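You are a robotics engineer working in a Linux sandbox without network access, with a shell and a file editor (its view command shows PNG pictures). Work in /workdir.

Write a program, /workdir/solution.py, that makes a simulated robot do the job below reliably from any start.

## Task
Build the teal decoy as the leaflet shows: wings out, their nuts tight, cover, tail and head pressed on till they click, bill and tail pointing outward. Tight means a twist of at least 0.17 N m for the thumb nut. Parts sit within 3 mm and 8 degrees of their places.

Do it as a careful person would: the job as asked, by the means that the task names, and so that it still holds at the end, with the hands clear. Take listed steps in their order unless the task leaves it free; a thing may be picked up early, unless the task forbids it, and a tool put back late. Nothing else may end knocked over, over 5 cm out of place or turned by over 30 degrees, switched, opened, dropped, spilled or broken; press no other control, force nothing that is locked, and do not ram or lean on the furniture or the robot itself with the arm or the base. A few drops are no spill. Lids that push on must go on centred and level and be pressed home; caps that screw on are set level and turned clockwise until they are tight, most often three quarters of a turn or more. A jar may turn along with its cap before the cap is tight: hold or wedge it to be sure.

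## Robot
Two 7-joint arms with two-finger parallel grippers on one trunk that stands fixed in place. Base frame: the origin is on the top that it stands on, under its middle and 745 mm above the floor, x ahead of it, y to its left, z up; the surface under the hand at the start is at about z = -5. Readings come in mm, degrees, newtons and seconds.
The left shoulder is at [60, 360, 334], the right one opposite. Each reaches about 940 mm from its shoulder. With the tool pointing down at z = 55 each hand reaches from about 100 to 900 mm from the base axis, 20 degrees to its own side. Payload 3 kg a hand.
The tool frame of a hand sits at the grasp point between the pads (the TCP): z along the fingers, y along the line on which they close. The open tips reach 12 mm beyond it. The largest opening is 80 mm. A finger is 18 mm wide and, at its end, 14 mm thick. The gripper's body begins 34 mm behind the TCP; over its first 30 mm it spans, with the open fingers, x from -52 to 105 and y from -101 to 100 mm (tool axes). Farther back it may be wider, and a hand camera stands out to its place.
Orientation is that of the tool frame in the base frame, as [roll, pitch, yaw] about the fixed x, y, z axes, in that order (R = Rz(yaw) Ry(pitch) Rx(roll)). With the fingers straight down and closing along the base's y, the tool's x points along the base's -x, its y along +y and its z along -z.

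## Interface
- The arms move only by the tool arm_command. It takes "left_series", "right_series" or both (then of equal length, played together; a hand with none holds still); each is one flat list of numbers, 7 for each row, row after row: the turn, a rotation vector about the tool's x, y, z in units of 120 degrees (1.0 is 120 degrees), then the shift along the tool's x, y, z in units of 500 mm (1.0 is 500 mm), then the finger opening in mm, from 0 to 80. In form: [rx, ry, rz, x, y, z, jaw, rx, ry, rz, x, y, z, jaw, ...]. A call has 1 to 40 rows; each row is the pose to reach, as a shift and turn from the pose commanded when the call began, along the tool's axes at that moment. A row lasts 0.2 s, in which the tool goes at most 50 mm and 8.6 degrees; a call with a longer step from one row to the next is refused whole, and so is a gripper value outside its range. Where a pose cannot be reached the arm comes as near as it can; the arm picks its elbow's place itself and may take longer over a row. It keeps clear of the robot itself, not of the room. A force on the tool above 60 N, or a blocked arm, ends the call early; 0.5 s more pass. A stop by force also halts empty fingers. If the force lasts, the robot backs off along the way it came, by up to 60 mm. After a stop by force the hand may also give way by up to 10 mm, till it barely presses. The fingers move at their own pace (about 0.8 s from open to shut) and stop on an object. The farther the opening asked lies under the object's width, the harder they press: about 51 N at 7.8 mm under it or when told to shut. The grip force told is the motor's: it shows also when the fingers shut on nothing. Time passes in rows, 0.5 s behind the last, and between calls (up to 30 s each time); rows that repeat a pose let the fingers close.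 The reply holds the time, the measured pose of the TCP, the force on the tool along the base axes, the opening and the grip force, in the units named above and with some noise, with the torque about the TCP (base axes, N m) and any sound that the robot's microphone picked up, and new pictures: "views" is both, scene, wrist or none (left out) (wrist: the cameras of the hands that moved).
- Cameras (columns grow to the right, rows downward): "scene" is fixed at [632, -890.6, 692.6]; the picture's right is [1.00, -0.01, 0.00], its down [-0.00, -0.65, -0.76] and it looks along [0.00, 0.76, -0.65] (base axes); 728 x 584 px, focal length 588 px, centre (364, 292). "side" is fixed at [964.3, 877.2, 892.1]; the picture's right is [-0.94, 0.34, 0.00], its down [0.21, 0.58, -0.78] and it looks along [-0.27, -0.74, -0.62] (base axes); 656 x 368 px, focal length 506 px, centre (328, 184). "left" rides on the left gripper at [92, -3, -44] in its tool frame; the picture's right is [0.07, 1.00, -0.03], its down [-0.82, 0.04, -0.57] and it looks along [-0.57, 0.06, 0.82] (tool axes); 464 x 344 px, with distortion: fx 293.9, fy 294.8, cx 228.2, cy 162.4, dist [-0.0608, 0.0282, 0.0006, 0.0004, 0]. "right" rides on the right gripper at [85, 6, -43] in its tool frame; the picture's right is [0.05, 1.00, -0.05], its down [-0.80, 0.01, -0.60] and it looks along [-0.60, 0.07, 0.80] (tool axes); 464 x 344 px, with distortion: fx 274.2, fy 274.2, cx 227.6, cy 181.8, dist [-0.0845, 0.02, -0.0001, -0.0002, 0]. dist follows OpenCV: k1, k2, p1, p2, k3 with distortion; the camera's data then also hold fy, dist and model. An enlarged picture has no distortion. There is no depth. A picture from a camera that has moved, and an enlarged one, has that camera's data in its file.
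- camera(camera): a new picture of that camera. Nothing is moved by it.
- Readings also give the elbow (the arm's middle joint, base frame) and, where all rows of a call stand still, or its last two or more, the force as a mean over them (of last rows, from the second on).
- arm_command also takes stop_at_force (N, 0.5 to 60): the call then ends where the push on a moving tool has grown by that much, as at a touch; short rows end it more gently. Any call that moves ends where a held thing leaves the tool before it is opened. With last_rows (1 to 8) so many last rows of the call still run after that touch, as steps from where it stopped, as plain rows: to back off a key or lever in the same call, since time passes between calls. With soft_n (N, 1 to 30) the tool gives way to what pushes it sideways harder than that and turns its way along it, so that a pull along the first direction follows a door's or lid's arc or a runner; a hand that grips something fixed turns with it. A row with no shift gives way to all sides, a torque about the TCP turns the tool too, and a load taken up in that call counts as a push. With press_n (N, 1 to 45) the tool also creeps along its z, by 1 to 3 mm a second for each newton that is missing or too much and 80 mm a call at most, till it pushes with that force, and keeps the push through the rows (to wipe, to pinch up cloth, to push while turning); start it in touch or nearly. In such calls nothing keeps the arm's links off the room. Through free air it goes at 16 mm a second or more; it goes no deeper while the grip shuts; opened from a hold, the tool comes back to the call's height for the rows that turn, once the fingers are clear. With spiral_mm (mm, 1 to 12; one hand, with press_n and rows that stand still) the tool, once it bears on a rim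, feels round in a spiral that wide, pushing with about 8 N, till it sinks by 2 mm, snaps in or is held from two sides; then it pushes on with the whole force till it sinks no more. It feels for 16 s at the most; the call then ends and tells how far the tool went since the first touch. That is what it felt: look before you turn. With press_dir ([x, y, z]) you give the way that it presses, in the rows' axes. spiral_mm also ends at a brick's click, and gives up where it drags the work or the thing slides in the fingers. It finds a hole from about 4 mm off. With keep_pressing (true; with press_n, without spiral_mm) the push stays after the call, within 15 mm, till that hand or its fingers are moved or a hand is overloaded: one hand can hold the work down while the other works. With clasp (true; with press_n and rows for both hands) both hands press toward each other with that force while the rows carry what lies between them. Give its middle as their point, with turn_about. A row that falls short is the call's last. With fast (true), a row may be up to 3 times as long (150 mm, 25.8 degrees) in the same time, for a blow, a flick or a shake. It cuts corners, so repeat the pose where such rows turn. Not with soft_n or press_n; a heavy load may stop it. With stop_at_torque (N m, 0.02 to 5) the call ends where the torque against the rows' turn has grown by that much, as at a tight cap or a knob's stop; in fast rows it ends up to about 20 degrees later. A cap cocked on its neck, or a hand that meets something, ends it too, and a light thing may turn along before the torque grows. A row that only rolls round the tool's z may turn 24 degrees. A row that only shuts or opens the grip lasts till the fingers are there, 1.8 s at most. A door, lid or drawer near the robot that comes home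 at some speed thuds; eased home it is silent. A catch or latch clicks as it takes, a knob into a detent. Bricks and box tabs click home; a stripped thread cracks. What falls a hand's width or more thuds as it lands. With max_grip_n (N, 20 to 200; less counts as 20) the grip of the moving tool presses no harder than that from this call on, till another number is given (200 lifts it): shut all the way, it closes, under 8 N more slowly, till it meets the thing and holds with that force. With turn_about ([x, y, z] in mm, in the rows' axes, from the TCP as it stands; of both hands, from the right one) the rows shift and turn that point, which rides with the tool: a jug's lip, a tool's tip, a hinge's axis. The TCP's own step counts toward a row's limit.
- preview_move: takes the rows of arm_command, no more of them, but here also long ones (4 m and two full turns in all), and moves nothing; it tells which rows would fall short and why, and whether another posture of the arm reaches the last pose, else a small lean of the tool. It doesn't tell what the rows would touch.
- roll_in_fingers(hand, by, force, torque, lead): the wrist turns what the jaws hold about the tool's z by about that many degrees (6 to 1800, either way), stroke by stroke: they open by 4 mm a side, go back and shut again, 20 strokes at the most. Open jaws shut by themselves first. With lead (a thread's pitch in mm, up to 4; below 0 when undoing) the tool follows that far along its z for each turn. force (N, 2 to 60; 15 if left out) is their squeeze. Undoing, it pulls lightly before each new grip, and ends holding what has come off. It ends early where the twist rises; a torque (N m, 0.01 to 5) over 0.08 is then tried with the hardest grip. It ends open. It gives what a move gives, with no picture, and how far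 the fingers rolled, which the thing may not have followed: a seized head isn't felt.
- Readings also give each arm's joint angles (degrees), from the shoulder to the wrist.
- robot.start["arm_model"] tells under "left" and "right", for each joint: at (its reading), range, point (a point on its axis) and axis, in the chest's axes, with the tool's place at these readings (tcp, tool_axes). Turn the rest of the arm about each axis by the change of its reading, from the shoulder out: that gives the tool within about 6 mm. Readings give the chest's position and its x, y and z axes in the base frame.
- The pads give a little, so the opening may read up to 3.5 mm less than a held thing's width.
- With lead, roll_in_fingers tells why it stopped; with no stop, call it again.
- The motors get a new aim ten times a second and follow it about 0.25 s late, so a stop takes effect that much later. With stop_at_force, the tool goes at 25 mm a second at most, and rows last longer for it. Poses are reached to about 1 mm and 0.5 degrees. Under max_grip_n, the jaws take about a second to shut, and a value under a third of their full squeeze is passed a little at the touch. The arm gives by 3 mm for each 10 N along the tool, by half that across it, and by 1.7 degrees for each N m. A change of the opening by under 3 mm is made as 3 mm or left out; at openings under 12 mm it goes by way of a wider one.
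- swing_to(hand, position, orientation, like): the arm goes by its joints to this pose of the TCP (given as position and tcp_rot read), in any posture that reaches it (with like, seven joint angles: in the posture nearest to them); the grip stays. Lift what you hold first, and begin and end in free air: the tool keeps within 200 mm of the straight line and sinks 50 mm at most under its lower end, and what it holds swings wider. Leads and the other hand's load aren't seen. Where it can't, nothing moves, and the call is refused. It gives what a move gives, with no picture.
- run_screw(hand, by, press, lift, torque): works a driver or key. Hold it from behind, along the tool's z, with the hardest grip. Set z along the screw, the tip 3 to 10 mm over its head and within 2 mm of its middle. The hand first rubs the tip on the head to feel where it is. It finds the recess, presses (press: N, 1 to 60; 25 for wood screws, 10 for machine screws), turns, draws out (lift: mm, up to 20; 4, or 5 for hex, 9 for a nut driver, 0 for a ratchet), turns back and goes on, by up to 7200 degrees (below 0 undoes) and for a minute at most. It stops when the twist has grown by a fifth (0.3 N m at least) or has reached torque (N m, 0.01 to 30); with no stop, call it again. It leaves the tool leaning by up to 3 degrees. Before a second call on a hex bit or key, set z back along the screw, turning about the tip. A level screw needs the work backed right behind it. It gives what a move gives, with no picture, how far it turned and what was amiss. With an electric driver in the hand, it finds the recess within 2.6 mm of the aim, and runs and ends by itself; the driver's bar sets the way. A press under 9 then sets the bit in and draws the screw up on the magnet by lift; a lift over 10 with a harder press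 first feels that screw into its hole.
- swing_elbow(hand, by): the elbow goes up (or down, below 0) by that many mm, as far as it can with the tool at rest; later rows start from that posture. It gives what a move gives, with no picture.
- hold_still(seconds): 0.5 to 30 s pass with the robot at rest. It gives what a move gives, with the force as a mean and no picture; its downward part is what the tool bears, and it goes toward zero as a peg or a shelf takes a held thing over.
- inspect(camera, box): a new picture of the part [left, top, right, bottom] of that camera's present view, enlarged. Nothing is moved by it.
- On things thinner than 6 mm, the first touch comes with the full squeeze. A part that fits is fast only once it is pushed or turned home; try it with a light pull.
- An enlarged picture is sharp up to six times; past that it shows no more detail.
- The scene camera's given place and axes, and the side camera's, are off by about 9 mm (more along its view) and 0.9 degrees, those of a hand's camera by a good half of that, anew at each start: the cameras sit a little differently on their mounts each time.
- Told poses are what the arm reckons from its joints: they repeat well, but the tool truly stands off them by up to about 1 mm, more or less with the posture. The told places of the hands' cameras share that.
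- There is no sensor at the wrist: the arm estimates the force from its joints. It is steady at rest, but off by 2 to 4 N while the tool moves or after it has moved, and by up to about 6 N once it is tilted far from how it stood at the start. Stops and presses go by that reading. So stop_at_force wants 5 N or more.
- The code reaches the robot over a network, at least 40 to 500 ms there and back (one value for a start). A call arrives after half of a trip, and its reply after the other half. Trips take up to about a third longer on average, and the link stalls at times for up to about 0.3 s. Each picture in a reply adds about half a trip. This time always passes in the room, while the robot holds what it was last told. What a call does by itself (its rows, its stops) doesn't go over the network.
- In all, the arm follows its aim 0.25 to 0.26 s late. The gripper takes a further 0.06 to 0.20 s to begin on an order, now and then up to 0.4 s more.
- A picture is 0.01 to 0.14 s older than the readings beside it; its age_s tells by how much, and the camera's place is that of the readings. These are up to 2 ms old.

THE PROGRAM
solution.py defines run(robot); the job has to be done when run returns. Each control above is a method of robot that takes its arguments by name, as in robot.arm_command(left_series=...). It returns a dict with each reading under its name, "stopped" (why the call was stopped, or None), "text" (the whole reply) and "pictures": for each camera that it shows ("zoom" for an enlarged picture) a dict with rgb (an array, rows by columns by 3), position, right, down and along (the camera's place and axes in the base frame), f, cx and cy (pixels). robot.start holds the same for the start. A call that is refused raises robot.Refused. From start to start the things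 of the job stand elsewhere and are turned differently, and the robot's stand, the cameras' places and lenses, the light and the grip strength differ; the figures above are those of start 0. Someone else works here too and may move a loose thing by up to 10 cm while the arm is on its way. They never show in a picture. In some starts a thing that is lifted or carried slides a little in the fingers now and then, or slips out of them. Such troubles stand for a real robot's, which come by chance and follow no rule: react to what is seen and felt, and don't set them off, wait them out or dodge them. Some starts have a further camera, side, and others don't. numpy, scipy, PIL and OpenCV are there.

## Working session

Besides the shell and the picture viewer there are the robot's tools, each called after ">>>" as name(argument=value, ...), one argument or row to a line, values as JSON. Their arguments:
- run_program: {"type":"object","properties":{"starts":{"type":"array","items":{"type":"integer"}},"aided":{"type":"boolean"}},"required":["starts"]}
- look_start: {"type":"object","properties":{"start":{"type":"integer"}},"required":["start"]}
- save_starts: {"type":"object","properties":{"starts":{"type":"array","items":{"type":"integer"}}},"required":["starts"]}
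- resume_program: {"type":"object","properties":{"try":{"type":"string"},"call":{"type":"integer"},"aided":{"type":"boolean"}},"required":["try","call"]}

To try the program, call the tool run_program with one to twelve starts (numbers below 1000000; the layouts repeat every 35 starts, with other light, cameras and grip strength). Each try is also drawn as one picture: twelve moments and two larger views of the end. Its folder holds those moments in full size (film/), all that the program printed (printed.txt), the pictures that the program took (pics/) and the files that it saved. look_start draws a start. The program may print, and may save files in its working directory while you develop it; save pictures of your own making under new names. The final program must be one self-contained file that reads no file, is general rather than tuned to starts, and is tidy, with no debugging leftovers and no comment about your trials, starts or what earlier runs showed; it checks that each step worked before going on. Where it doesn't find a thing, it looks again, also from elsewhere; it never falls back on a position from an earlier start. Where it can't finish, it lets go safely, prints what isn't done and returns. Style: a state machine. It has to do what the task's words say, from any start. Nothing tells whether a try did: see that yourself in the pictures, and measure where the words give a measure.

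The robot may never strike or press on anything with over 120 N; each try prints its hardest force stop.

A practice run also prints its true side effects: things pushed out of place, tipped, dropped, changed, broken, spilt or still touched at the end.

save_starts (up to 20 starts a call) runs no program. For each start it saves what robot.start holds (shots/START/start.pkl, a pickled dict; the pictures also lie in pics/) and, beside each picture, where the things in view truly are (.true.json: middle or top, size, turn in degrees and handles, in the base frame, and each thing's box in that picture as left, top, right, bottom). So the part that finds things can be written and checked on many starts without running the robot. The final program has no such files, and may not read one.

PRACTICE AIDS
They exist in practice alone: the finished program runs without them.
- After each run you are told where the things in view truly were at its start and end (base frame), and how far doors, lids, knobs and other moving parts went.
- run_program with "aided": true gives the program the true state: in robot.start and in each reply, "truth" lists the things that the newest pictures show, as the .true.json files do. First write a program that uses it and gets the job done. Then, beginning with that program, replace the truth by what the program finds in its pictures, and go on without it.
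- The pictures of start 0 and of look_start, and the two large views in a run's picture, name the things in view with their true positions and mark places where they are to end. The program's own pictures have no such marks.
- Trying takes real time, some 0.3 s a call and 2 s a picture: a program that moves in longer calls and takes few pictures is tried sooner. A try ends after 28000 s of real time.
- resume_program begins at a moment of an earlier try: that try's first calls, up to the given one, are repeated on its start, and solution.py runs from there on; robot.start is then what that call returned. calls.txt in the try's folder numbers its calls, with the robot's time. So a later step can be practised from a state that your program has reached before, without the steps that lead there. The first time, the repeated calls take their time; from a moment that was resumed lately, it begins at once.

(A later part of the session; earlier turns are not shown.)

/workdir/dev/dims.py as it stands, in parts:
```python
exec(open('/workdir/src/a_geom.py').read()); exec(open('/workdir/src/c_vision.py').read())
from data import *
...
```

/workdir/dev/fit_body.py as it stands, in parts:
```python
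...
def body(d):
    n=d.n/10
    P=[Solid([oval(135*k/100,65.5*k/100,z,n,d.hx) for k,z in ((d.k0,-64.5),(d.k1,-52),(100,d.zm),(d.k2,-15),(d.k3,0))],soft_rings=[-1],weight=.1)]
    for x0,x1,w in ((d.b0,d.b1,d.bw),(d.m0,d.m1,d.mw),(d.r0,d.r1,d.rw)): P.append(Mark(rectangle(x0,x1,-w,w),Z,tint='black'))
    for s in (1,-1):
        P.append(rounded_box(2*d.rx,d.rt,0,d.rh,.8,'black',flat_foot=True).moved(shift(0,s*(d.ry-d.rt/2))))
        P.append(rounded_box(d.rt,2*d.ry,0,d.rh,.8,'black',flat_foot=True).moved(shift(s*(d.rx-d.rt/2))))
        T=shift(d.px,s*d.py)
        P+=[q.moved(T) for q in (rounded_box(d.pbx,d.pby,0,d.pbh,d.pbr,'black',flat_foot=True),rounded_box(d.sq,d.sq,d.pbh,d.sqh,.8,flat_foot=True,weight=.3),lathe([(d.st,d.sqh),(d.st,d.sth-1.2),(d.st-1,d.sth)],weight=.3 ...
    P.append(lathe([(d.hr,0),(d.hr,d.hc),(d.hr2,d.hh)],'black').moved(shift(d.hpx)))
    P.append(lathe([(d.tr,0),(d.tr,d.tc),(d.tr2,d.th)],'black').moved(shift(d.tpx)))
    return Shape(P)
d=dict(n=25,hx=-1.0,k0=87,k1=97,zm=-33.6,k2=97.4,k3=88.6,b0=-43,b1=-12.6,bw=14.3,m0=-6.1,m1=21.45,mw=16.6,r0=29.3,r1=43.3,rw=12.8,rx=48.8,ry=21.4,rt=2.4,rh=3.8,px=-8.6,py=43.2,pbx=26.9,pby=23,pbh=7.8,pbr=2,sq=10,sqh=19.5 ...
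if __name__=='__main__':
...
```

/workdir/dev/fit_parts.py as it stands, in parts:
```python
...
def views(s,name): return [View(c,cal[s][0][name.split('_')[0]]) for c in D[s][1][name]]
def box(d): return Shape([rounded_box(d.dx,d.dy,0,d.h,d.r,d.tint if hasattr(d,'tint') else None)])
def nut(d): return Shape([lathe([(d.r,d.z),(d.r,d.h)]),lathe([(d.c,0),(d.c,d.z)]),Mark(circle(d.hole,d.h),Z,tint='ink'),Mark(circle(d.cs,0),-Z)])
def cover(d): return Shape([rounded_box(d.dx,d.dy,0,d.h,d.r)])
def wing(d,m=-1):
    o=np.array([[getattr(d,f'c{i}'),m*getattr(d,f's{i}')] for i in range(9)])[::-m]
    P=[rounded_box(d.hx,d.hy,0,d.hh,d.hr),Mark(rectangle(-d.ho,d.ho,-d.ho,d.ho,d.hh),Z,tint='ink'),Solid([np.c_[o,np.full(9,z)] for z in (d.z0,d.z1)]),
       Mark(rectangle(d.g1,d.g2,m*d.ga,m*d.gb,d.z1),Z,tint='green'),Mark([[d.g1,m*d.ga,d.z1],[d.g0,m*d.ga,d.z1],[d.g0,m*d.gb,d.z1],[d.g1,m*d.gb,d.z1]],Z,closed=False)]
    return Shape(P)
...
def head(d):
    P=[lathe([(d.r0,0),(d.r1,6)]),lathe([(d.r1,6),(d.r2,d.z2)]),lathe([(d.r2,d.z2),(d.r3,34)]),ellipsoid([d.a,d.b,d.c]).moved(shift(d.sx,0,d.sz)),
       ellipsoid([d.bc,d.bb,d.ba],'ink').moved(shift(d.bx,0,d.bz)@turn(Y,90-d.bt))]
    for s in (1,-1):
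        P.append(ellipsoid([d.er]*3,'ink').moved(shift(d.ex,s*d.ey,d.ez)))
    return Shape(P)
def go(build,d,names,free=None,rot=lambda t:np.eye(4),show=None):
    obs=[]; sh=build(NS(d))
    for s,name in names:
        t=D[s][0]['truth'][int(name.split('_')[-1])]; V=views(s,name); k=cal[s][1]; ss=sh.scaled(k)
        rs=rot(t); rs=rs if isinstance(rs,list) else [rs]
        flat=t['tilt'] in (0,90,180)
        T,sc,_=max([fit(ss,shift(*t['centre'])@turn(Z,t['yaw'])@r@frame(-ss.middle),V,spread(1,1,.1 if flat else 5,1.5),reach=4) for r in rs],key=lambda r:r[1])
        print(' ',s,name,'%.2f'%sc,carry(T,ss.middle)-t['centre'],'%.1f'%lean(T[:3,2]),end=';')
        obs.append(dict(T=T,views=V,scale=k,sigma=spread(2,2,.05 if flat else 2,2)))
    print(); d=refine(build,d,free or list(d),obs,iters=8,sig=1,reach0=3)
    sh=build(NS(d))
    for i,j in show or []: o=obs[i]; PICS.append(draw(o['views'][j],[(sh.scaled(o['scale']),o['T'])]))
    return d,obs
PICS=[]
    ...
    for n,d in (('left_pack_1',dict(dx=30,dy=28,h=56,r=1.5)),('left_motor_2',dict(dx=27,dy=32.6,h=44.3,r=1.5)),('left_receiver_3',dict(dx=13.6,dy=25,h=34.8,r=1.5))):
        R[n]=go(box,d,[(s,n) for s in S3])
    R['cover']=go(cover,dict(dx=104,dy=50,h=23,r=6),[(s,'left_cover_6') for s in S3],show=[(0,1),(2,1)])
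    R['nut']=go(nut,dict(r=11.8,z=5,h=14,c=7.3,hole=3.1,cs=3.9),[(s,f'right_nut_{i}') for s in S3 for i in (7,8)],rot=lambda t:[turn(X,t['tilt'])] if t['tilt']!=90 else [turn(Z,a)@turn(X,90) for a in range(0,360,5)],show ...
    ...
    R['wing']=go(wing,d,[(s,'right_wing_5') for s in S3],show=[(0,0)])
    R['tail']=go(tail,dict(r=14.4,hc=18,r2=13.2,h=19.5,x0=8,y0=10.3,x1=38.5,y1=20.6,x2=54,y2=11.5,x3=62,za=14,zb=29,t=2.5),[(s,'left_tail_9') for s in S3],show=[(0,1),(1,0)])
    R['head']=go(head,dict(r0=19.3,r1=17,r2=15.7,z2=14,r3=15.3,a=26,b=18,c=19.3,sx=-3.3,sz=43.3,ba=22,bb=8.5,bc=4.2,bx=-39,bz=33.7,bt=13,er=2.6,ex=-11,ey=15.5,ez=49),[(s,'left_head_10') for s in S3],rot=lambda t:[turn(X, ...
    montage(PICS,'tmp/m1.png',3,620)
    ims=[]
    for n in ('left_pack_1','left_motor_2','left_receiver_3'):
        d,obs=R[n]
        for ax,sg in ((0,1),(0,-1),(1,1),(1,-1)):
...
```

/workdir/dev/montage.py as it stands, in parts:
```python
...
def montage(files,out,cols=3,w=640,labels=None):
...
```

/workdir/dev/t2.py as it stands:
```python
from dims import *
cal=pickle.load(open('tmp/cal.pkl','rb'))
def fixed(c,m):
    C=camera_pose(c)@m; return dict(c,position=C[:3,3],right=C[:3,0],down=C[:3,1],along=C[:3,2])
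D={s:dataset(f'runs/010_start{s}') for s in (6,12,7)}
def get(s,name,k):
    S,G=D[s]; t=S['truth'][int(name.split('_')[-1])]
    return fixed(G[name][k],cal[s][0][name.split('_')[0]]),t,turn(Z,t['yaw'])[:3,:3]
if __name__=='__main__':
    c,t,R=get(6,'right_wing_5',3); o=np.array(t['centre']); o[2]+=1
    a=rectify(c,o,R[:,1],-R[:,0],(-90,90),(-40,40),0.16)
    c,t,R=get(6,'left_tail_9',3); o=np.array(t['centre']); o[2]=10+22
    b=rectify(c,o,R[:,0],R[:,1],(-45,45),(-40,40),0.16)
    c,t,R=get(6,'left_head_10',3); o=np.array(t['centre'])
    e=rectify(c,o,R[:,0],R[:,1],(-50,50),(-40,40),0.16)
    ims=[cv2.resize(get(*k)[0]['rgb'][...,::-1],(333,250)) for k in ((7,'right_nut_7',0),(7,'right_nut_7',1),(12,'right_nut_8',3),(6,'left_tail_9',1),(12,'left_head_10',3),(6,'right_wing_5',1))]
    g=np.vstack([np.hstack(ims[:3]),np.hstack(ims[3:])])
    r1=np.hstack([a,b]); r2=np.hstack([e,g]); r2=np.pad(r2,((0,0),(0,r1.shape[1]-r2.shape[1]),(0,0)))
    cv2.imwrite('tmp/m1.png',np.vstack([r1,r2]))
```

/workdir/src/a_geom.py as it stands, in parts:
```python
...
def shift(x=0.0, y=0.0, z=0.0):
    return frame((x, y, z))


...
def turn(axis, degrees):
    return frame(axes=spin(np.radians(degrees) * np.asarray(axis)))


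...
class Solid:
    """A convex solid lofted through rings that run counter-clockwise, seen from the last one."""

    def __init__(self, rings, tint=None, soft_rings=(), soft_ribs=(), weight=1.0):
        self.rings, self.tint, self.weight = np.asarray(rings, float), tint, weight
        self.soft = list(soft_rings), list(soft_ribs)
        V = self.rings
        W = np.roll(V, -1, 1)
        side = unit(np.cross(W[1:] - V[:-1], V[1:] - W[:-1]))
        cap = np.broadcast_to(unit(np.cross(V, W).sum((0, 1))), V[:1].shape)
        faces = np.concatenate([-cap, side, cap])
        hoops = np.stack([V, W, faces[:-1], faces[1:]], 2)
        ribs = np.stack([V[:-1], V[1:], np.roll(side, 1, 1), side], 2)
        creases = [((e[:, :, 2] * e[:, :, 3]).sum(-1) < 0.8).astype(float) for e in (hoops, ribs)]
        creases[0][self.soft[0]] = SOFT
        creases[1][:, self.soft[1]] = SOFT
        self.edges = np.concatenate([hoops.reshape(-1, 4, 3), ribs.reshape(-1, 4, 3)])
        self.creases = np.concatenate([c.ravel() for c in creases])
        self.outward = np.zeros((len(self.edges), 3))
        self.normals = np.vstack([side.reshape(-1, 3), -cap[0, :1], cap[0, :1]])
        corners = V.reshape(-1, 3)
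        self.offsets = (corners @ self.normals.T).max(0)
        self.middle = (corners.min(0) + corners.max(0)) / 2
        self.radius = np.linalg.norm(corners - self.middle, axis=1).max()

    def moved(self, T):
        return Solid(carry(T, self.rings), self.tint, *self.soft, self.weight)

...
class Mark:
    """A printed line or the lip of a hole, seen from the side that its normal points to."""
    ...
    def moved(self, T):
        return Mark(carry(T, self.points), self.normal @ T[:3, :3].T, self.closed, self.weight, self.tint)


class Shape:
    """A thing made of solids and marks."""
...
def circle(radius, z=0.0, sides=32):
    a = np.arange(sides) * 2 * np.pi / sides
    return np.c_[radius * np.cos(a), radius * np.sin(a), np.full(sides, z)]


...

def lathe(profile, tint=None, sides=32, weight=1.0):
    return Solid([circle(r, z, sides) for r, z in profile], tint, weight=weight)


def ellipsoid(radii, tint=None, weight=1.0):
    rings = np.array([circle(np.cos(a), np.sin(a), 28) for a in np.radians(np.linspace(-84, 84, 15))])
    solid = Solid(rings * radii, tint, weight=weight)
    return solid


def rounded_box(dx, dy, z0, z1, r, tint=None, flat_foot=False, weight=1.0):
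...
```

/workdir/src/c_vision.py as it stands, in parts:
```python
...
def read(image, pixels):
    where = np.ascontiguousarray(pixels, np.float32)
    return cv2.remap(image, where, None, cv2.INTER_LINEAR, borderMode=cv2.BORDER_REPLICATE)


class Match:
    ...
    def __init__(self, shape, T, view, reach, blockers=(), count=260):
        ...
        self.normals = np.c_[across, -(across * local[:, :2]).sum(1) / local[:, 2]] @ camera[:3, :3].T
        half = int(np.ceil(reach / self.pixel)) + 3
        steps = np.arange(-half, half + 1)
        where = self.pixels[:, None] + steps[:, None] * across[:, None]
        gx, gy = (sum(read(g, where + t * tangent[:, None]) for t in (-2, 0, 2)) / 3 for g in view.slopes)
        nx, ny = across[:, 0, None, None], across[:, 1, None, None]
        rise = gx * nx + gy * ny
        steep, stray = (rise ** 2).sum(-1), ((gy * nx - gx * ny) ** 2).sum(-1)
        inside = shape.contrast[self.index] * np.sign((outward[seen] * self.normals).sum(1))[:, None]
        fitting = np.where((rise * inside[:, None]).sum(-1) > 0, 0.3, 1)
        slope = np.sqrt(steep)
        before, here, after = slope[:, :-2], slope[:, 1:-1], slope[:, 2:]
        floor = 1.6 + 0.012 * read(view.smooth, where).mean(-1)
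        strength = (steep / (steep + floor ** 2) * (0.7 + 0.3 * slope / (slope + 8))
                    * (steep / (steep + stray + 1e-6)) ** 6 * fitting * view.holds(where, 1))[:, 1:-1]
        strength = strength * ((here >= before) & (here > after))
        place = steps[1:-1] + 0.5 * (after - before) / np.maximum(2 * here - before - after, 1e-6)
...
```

```bash
cd /workdir && sed -i 's/np.sign((outward\[seen\] \* self.normals)/np.sign((outward[seen] @ T[:3, :3].T * self.normals)/' src/c_vision.py && python3 - <<'E'
s=open('src/a_geom.py').read()
s=s.replace("soft_rings=(), soft_ribs=(), weight=1.0):","soft_rings=(), soft_ribs=(), weight=1.0, seamless=()):")
s=s.replace("self.soft = list(soft_rings), list(soft_ribs)","self.soft, self.seamless = (list(soft_rings), list(soft_ribs)), list(seamless)")
s=s.replace("        ribs = np.stack([V[:-1]","        hoops[self.seamless, :, 1] = V[self.seamless]\n        ribs = np.stack([V[:-1]")
s=s.replace("*self.soft, self.weight)","*self.soft, self.weight, self.seamless)")
s=s.replace("""def lathe(profile, tint=None, sides=32, weight=1.0):
    return Solid([circle(r, z, sides) for r, z in profile], tint, weight=weight)""","""def lathe(profile, tint=None, weight=1.0, seamless=()):
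    return Solid([circle(r, z) for r, z in profile], tint, weight=weight, seamless=seamless)""")
s=s.replace("""    solid = Solid(rings * radii, tint, weight=weight)
    return solid""","""    return Solid(rings * radii, tint, weight=weight)""")
open('src/a_geom.py','w').write(s)
s=open('dev/fit_parts.py').read()
s=s.replace("""def box(d): return Shape([rounded_box(d.dx,d.dy,0,d.h,d.r,d.tint if hasattr(d,'tint') else None)])""",
"""TINT=[None]
def box(d):
    P=[rounded_box(d.dx,d.dy,0,d.h,d.r,TINT[0])]
    lab=Mark([[x*(d.dx/2-d.li),d.dy/2+d.lo,d.h-z] for x,z in ((-1,d.l0),(1,d.l0),(1,d.l1),(-1,d.l1))],Y,tint='label')
    ln=Mark([[d.dx/2+d.ko,x*(d.dy/2-d.ki),d.h-z] for x,z in ((-1,d.k0),(1,d.k0),(1,d.k1),(-1,d.k1))],X,tint='ink')
    return Shape(P+[m.moved(turn(Z,a)) for m in (lab,ln) for a in (0,180)])""")
s=s.replace("        R[n]=go(box,d,[(s,n) for s in S3])","        TINT[0]={'p':'red','m':None,'r':'blue'}[n[5]]; d.update(li=2,lo=.1,l0=13,l1=23.7,ko=.1,ki=2,k0=7.5,k1=8.5); R[n]=go(box,d,[(s,n) for s in S3])")
s=s.replace("""def cover(d): return Shape([rounded_box(d.dx,d.dy,0,d.h,d.r)])""","""def cover(d):
    a=np.radians(np.arange(4)[:,None]*90+np.linspace(0,90,5)).ravel()
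    ring=lambda i,r,z:np.c_[np.repeat([[1,1],[-1,1],[-1,-1],[1,-1]],5,0)*[d.dx/2-i-r,d.dy/2-i-r]+r*np.c_[np.cos(a),np.sin(a)],np.full(20,z)]
    return Shape([Solid([ring(0,d.r,0),ring(d.i1,d.r,d.h-7),ring(d.i2,d.r,d.h-3),ring(d.i3,d.r,d.h-1),ring(d.i4,d.r,d.h)])])""").replace("h=23,r=6)","h=23,r=6,i1=.1,i2=1.2,i3=3,i4=6)")
s=s.replace("(d.r1,6)]),lathe([(d.r1,6),(d.r2,d.z2)])","(d.r1,6)],seamless=[1]),Mark(circle(d.so),-Z,tint='ink'),lathe([(d.r1,6),(d.r2,d.z2)],seamless=[0,1])").replace("r0=19.3,r1=17,r2=15.7,z2=14,r3=15.3","so=9.5,r0=20,r1=17.5,r2=16.2,z2=14,r3=16.2").replace("sz=43.3","sz=42.5,ga=14,gb=4,gc=5.5,gx=5,gy=14,gz=46.5,gr=12,gp=5")
s=s.replace("    return Shape(P)\ndef go","        P.append(ellipsoid([d.gc,d.gb,d.ga],'green').moved(shift(d.gx,s*d.gy,d.gz)@turn(Z,-s*d.gr)@turn(Y,90+d.gp)))\n    return Shape(P)\ndef go").replace("ez=49","ez=47.5")
s=s.replace("(d.z0,d.z1)","(d.z1-1.5,d.z1)").replace("z0=5.5,","").replace("z-d.t]","z-1.5]").replace("r=14.4,hc=18,r2=13.2,h=19.5","r=15.2,hc=16,r2=13.7,h=17.5").replace("za=14,zb=29,t=2.5","za=10,zb=29")
s=s.replace("iters=8,sig=1,reach0=3","iters=9,sig=1,reach0=2.2").replace("print(' ',s,name,","print(' ',s,").replace("R[n]=go(box,d,[(s,n) for s in S3])","R[n]=go(box,d,[(s,n) for s in S3],free=[k for k in d if k!='r'])")
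s=s[:s.index("    ims=[]\n    for n in")].replace("3,620","3,500")
open('dev/fit_parts.py','w').write(s)
E
python3 dev/fit_body.py; python3 dev/fit_parts.py
```

```text
6 [586.44  40.92  61.85] 160.02698623987692 0.6078272730472365 1.0100212118903331
12 [589.92  81.61  65.36] 95.81130200801121 0.6520929907024026 1.0262622261497338
7 [602.03 -18.85  58.53] 19.39445417409574 0.6341522995801604 1.0034511345762516
support 0.642 station sd [0.2  0.21 0.15] [0.02 0.02 0.01]
{'n': 25.08, 'hx': -0.94, 'k0': 86.88, 'k1': 96.31, 'zm': -33.64, 'k2': 97.79, 'k3': 88.58, 'b0': -43.08, 'b1': -12.61, 'bw': 14.28, 'm0': -6.1, 'm1': 21.53, 'mw': 16.66, 'r0': 29.45, 'r1': 43.57, 'rw': 12.83, 'rx': 48.59, 'ry': 21.65, 'rt': 2.82, 'rh': 4.43, 'px': -8.62, 'py': 43.3, 'pbx': 27.08, 'pby': 23.31, 'pbh': 7.67, 'pbr': 2.57, 'sq': 10.07, 'sqh': 19.28, 'st': 2.76, 'sth': 32.4, 'hr': 8.57, 'hc': 9.86, 'hr2': 7.18, 'hh': 11.4, 'hpx': -85.61, 'tr': 5.66, 'tc': 9.76, 'tr2': 4.31, 'th': 11.34, 'tpx': 85.68}
[586.48  40.89  62.12] 160.07302979356228 1.0000000023410747 [array([-0.35,  2.71, -6.01,  0.25, -0.31,  0.13]), array([-0.64, -5.  , -6.52,  0.32,  0.09, -0.21])]
[589.95  81.62  65.41] 95.79935595421739 1.025154624336938 [array([-1.79,  0.27,  1.04,  0.39,  0.05,  0.11]), array([ 1.8 ,  0.6 ,  7.04, -0.04,  0.27, -0.31])]
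[602.09 -18.85  58.99] 19.373046798890616 0.995478265126944 [array([-0.53,  1.9 ,  1.45, -0.17,  0.1 , -0.37]), array([-2.37, -1.84, -6.44, -0.21, -0.09,  0.31])]
  6 0.79 [-0.06 -0.76  0.13] 0.1;  12 0.75 [-0.51 -0.06  0.1 ] 0.1;  7 0.74 [-0.68  0.05 -0.76] 0.0;
support 0.739 station sd [0.09 0.13 0.2 ] [0.01 0.02 0.01]
{'dx': 29.78, 'dy': 27.82, 'h': 55.96, 'r': 1.5, 'li': 1.89, 'lo': 0.24, 'l0': 12.07, 'l1': 22.78, 'ko': 0.1, 'ki': 1.02, 'k0': 7.6, 'k1': 8.87}
  6 0.75 [-0.44 -1.28  0.53] 0.2;  12 0.73 [ 0.29  0.39 -0.62] 0.1;  7 0.81 [-0.87  0.18 -0.02] 0.1;
support 0.695 station sd [0.16 0.27 0.82] [0.03 0.05 0.02]
{'dx': 26.67, 'dy': 32.68, 'h': 44.76, 'r': 1.5, 'li': 1.81, 'lo': 0.37, 'l0': 11.93, 'l1': 22.48, 'ko': 0.22, 'ki': 1.9, 'k0': 7.66, 'k1': 8.75}
  6 0.79 [-0.7  -0.76 -0.28] 0.0;  12 0.81 [-0.26 -0.46 -0.57] 0.1;  7 0.83 [-0.75 -0.2  -1.08] 0.1;
support 0.749 station sd [0.13 0.13 0.12] [0.01 0.01 0.01]
{'dx': 13.45, 'dy': 24.98, 'h': 34.59, 'r': 1.5, 'li': 1.89, 'lo': 0.21, 'l0': 12.06, 'l1': 22.72, 'ko': 0.05, 'ki': 0.89, 'k0': 7.73, 'k1': 8.88}
  6 0.70 [-0.11 -1.58 -1.31] 0.1;  12 0.73 [ 0.28 -0.34 -1.66] 0.1;  7 0.70 [-0.38 -0.07 -1.27] 10.2;
support 0.628 station sd [0.09 0.13 0.24] [0.03 0.03 0.02]
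{'dx': 103.54, 'dy': 49.74, 'h': 20.1, 'r': 8.26, 'i1': -0.16, 'i2': 0.32, 'i3': 0.88, 'i4': 6.0}
  6 0.58 [-0.    0.03  2.71] 0.1;  6 0.58 [0.21 0.05 2.73] 0.1;  12 0.59 [-0.01 -0.63  2.73] 0.1;  12 0.52 [-0.61 -1.14  1.86] 89.8;  7 0.45 [-0.66  0.24  1.35] 180.0;  7 0.59 [-0.69  0.53  1.83] 0.1;
support 0.672 station sd [0.13 0.17 0.13] [0.02 0.02 0.01]
{'r': 12.08, 'z': 4.8, 'h': 14.45, 'c': 8.21, 'hole': 3.17, 'cs': 4.19}
  6 0.69 [ 0.33 -0.57  1.5 ] 0.1;  12 0.67 [-0.59  0.29  0.67] 0.1;  7 0.71 [-0.93 -0.22 -0.06] 3.2;
support 0.726 station sd [0.19 0.14 0.17] [0.01 0.02 0.02]
{'hx': 26.77, 'hy': 24.52, 'hh': 13.61, 'hr': 1.41, 'ho': 5.33, 'z1': 8.25, 'g0': 4.7, 'g1': 11.04, 'g2': 34.85, 'ga': 26.03, 'gb': 80.97, 's0': 12.42, 'c0': -15.93, 's1': 44.89, 'c1': -25.51, 's2': 77.01, 'c2': -25.33, 's3': 129.64, 'c3': -8.22, 's4': 156.08, 'c4': 12.93, 's5': 121.6, 'c5': 31.91, 's6': 82.36, 'c6': 40.4, 's7': 33.72, 'c7': 38.6, 's8': 11.77, 'c8': 17.64}
  6 0.69 [-0.37 -0.32  1.25] 0.2;  12 0.67 [0.17 0.46 1.05] 0.1;  7 0.66 [-0.76  0.13  1.  ] 0.1;
support 0.725 station sd [0.16 0.16 0.14] [0.02 0.02 0.02]
{'r': 15.33, 'hc': 15.57, 'r2': 13.78, 'h': 17.32, 'x0': 7.78, 'y0': 11.01, 'x1': 40.22, 'y1': 21.06, 'x2': 54.84, 'y2': 11.5, 'x3': 62.23, 'za': 9.92, 'zb': 28.58}
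  6 0.62 [-0.64 -1.62  1.16] 93.8;  12 0.52 [ 0.1  -0.06  0.65] 0.0;  7 0.60 [-1.41  0.63  1.05] 93.5;
support 0.699 station sd [0.1  0.12 0.12] [0.02 0.01 0.01]
{'so': 10.32, 'r0': 20.12, 'r1': 17.64, 'r2': 16.26, 'z2': 14.14, 'r3': 16.39, 'a': 26.73, 'b': 18.18, 'c': 20.14, 'sx': -2.87, 'sz': 42.28, 'ga': 12.56, 'gb': 3.76, 'gc': 6.34, 'gx': 5.82, 'gy': 14.3, 'gz': 45.67, 'gr': 8.84, 'gp': 3.99, 'ba': 22.49, 'bb': 8.03, 'bc': 4.23, 'bx': -38.65, 'bz': 33.63, 'bt': 13.89, 'er': 2.73, 'ex': -11.4, 'ey': 15.59, 'ez': 47.18}
```

View /workdir/tmp/m1.png

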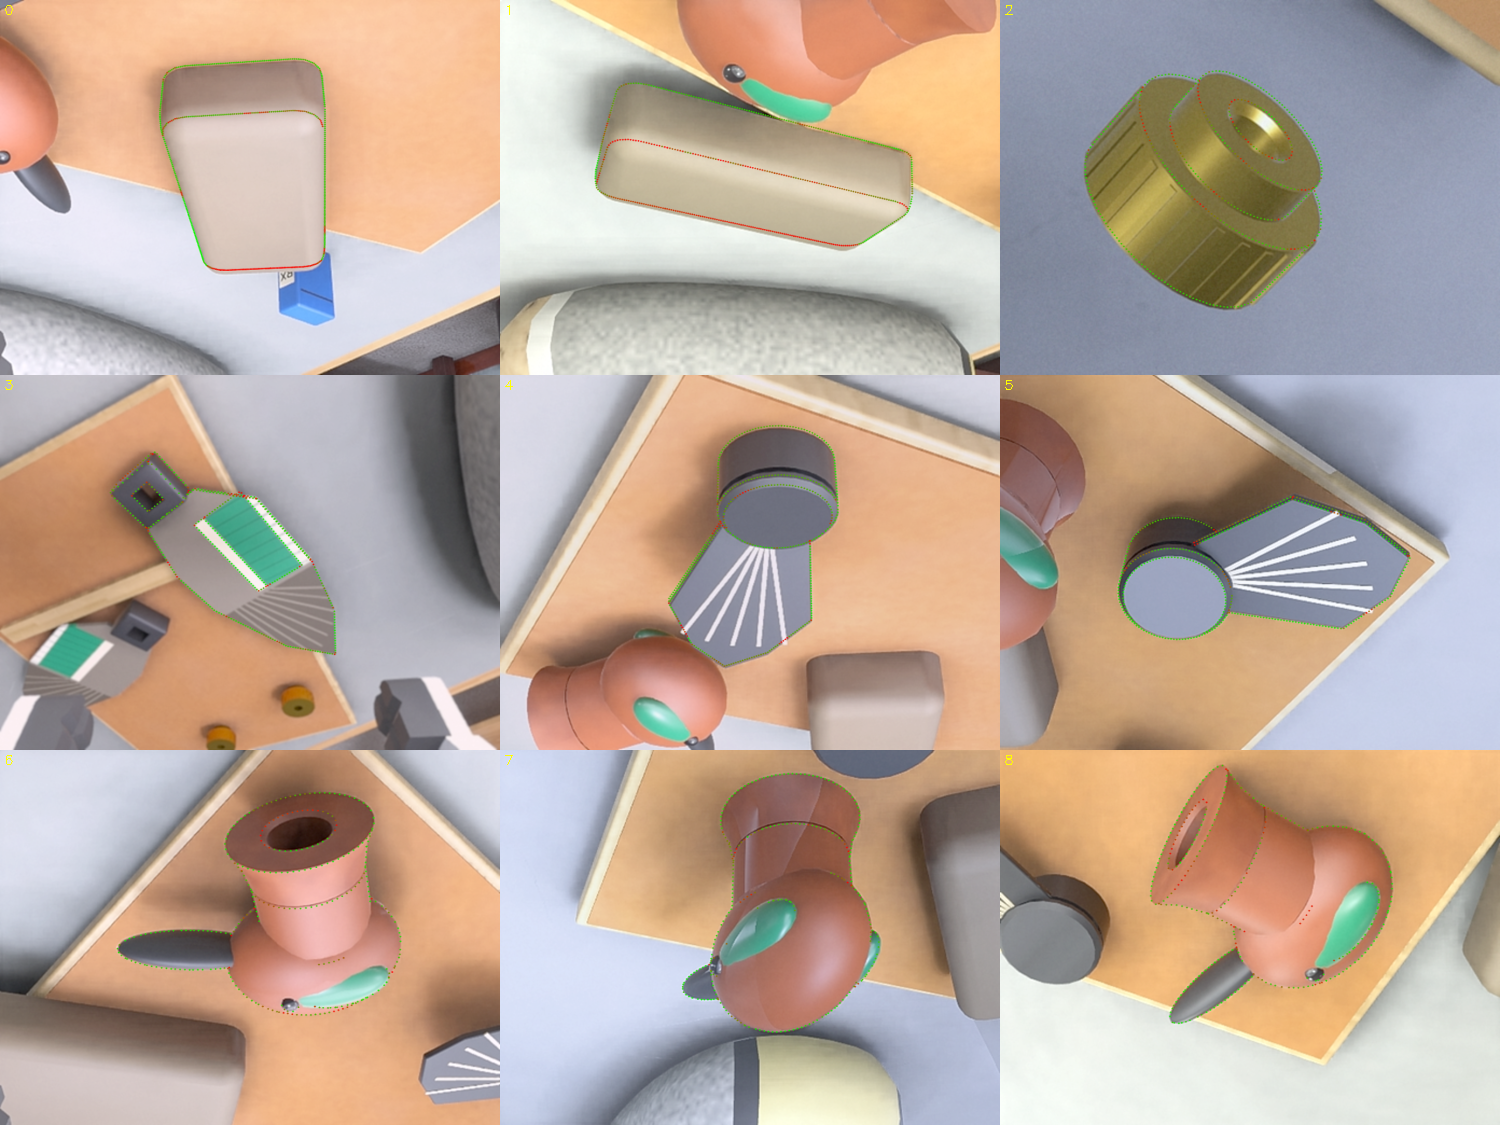

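```bash
cd /workdir && cat > dev/t4.py <<'E'
from fit_parts import *
def cover(d): return Shape([rounded_box(d.dx,d.dy,0,d.h,d.r,flat_foot=True)])
go(cover,dict(dx=103.7,dy=49.9,h=23,r=7.7),[(s,'left_cover_6') for s in (6,12,7)],show=[(0,1),(2,1),(1,0)])
d=dict(dx=26.85,dy=32.63,h=44.3,r=1.5,li=1.9,lo=.22,l0=12.05,l1=22.7,ko=.1,ki=1,k0=7.65,k1=8.85)
for s in (6,12,7): go(box,d,[(s,'left_motor_2')],free=[k for k in d if k!='r'])
montage(PICS,'tmp/m1.png',3,450)
E
python3 dev/t4.py
```

```text
  6 0.73 [-0.17 -1.48 -0.53] 0.0;  12 0.76 [ 0.01 -0.1  -0.64] 0.0;  7 0.72 [-0.4   0.15 -0.56] 10.1;
support 0.646 station sd [0.12 0.13 0.16] [0.01 0.01 0.02]
{'dx': 103.8, 'dy': 49.95, 'h': 23.15, 'r': 8.62}
  6 0.77 [-0.51 -1.21  0.56] 0.1;
support 0.695 station sd [0.07 0.37 0.95] [0.03 0.04 0.02]
{'dx': 26.52, 'dy': 32.66, 'h': 44.73, 'r': 1.5, 'li': 1.76, 'lo': 0.33, 'l0': 11.97, 'l1': 22.49, 'ko': 0.01, 'ki': 1.8, 'k0': 8.24, 'k1': 9.41}
  12 0.75 [ 0.16  0.43 -0.52] 0.0;
support 0.676 station sd [0.36 0.19 1.28] [0.04 0.04 0.03]
{'dx': 26.74, 'dy': 32.5, 'h': 44.96, 'r': 1.5, 'li': 1.84, 'lo': 0.01, 'l0': 12.19, 'l1': 22.76, 'ko': 0.06, 'ki': 0.6, 'k0': 7.79, 'k1': 8.9}
  7 0.83 [-0.69 -0.12 -0.01] 0.1;
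support 0.741 station sd [0.11 0.09 0.34] [0.01 0.01 0.02]
{'dx': 26.75, 'dy': 32.78, 'h': 44.06, 'r': 1.5, 'li': 1.85, 'lo': 0.29, 'l0': 11.84, 'l1': 22.43, 'ko': 0.13, 'ki': 0.22, 'k0': 7.75, 'k1': 8.77}
```

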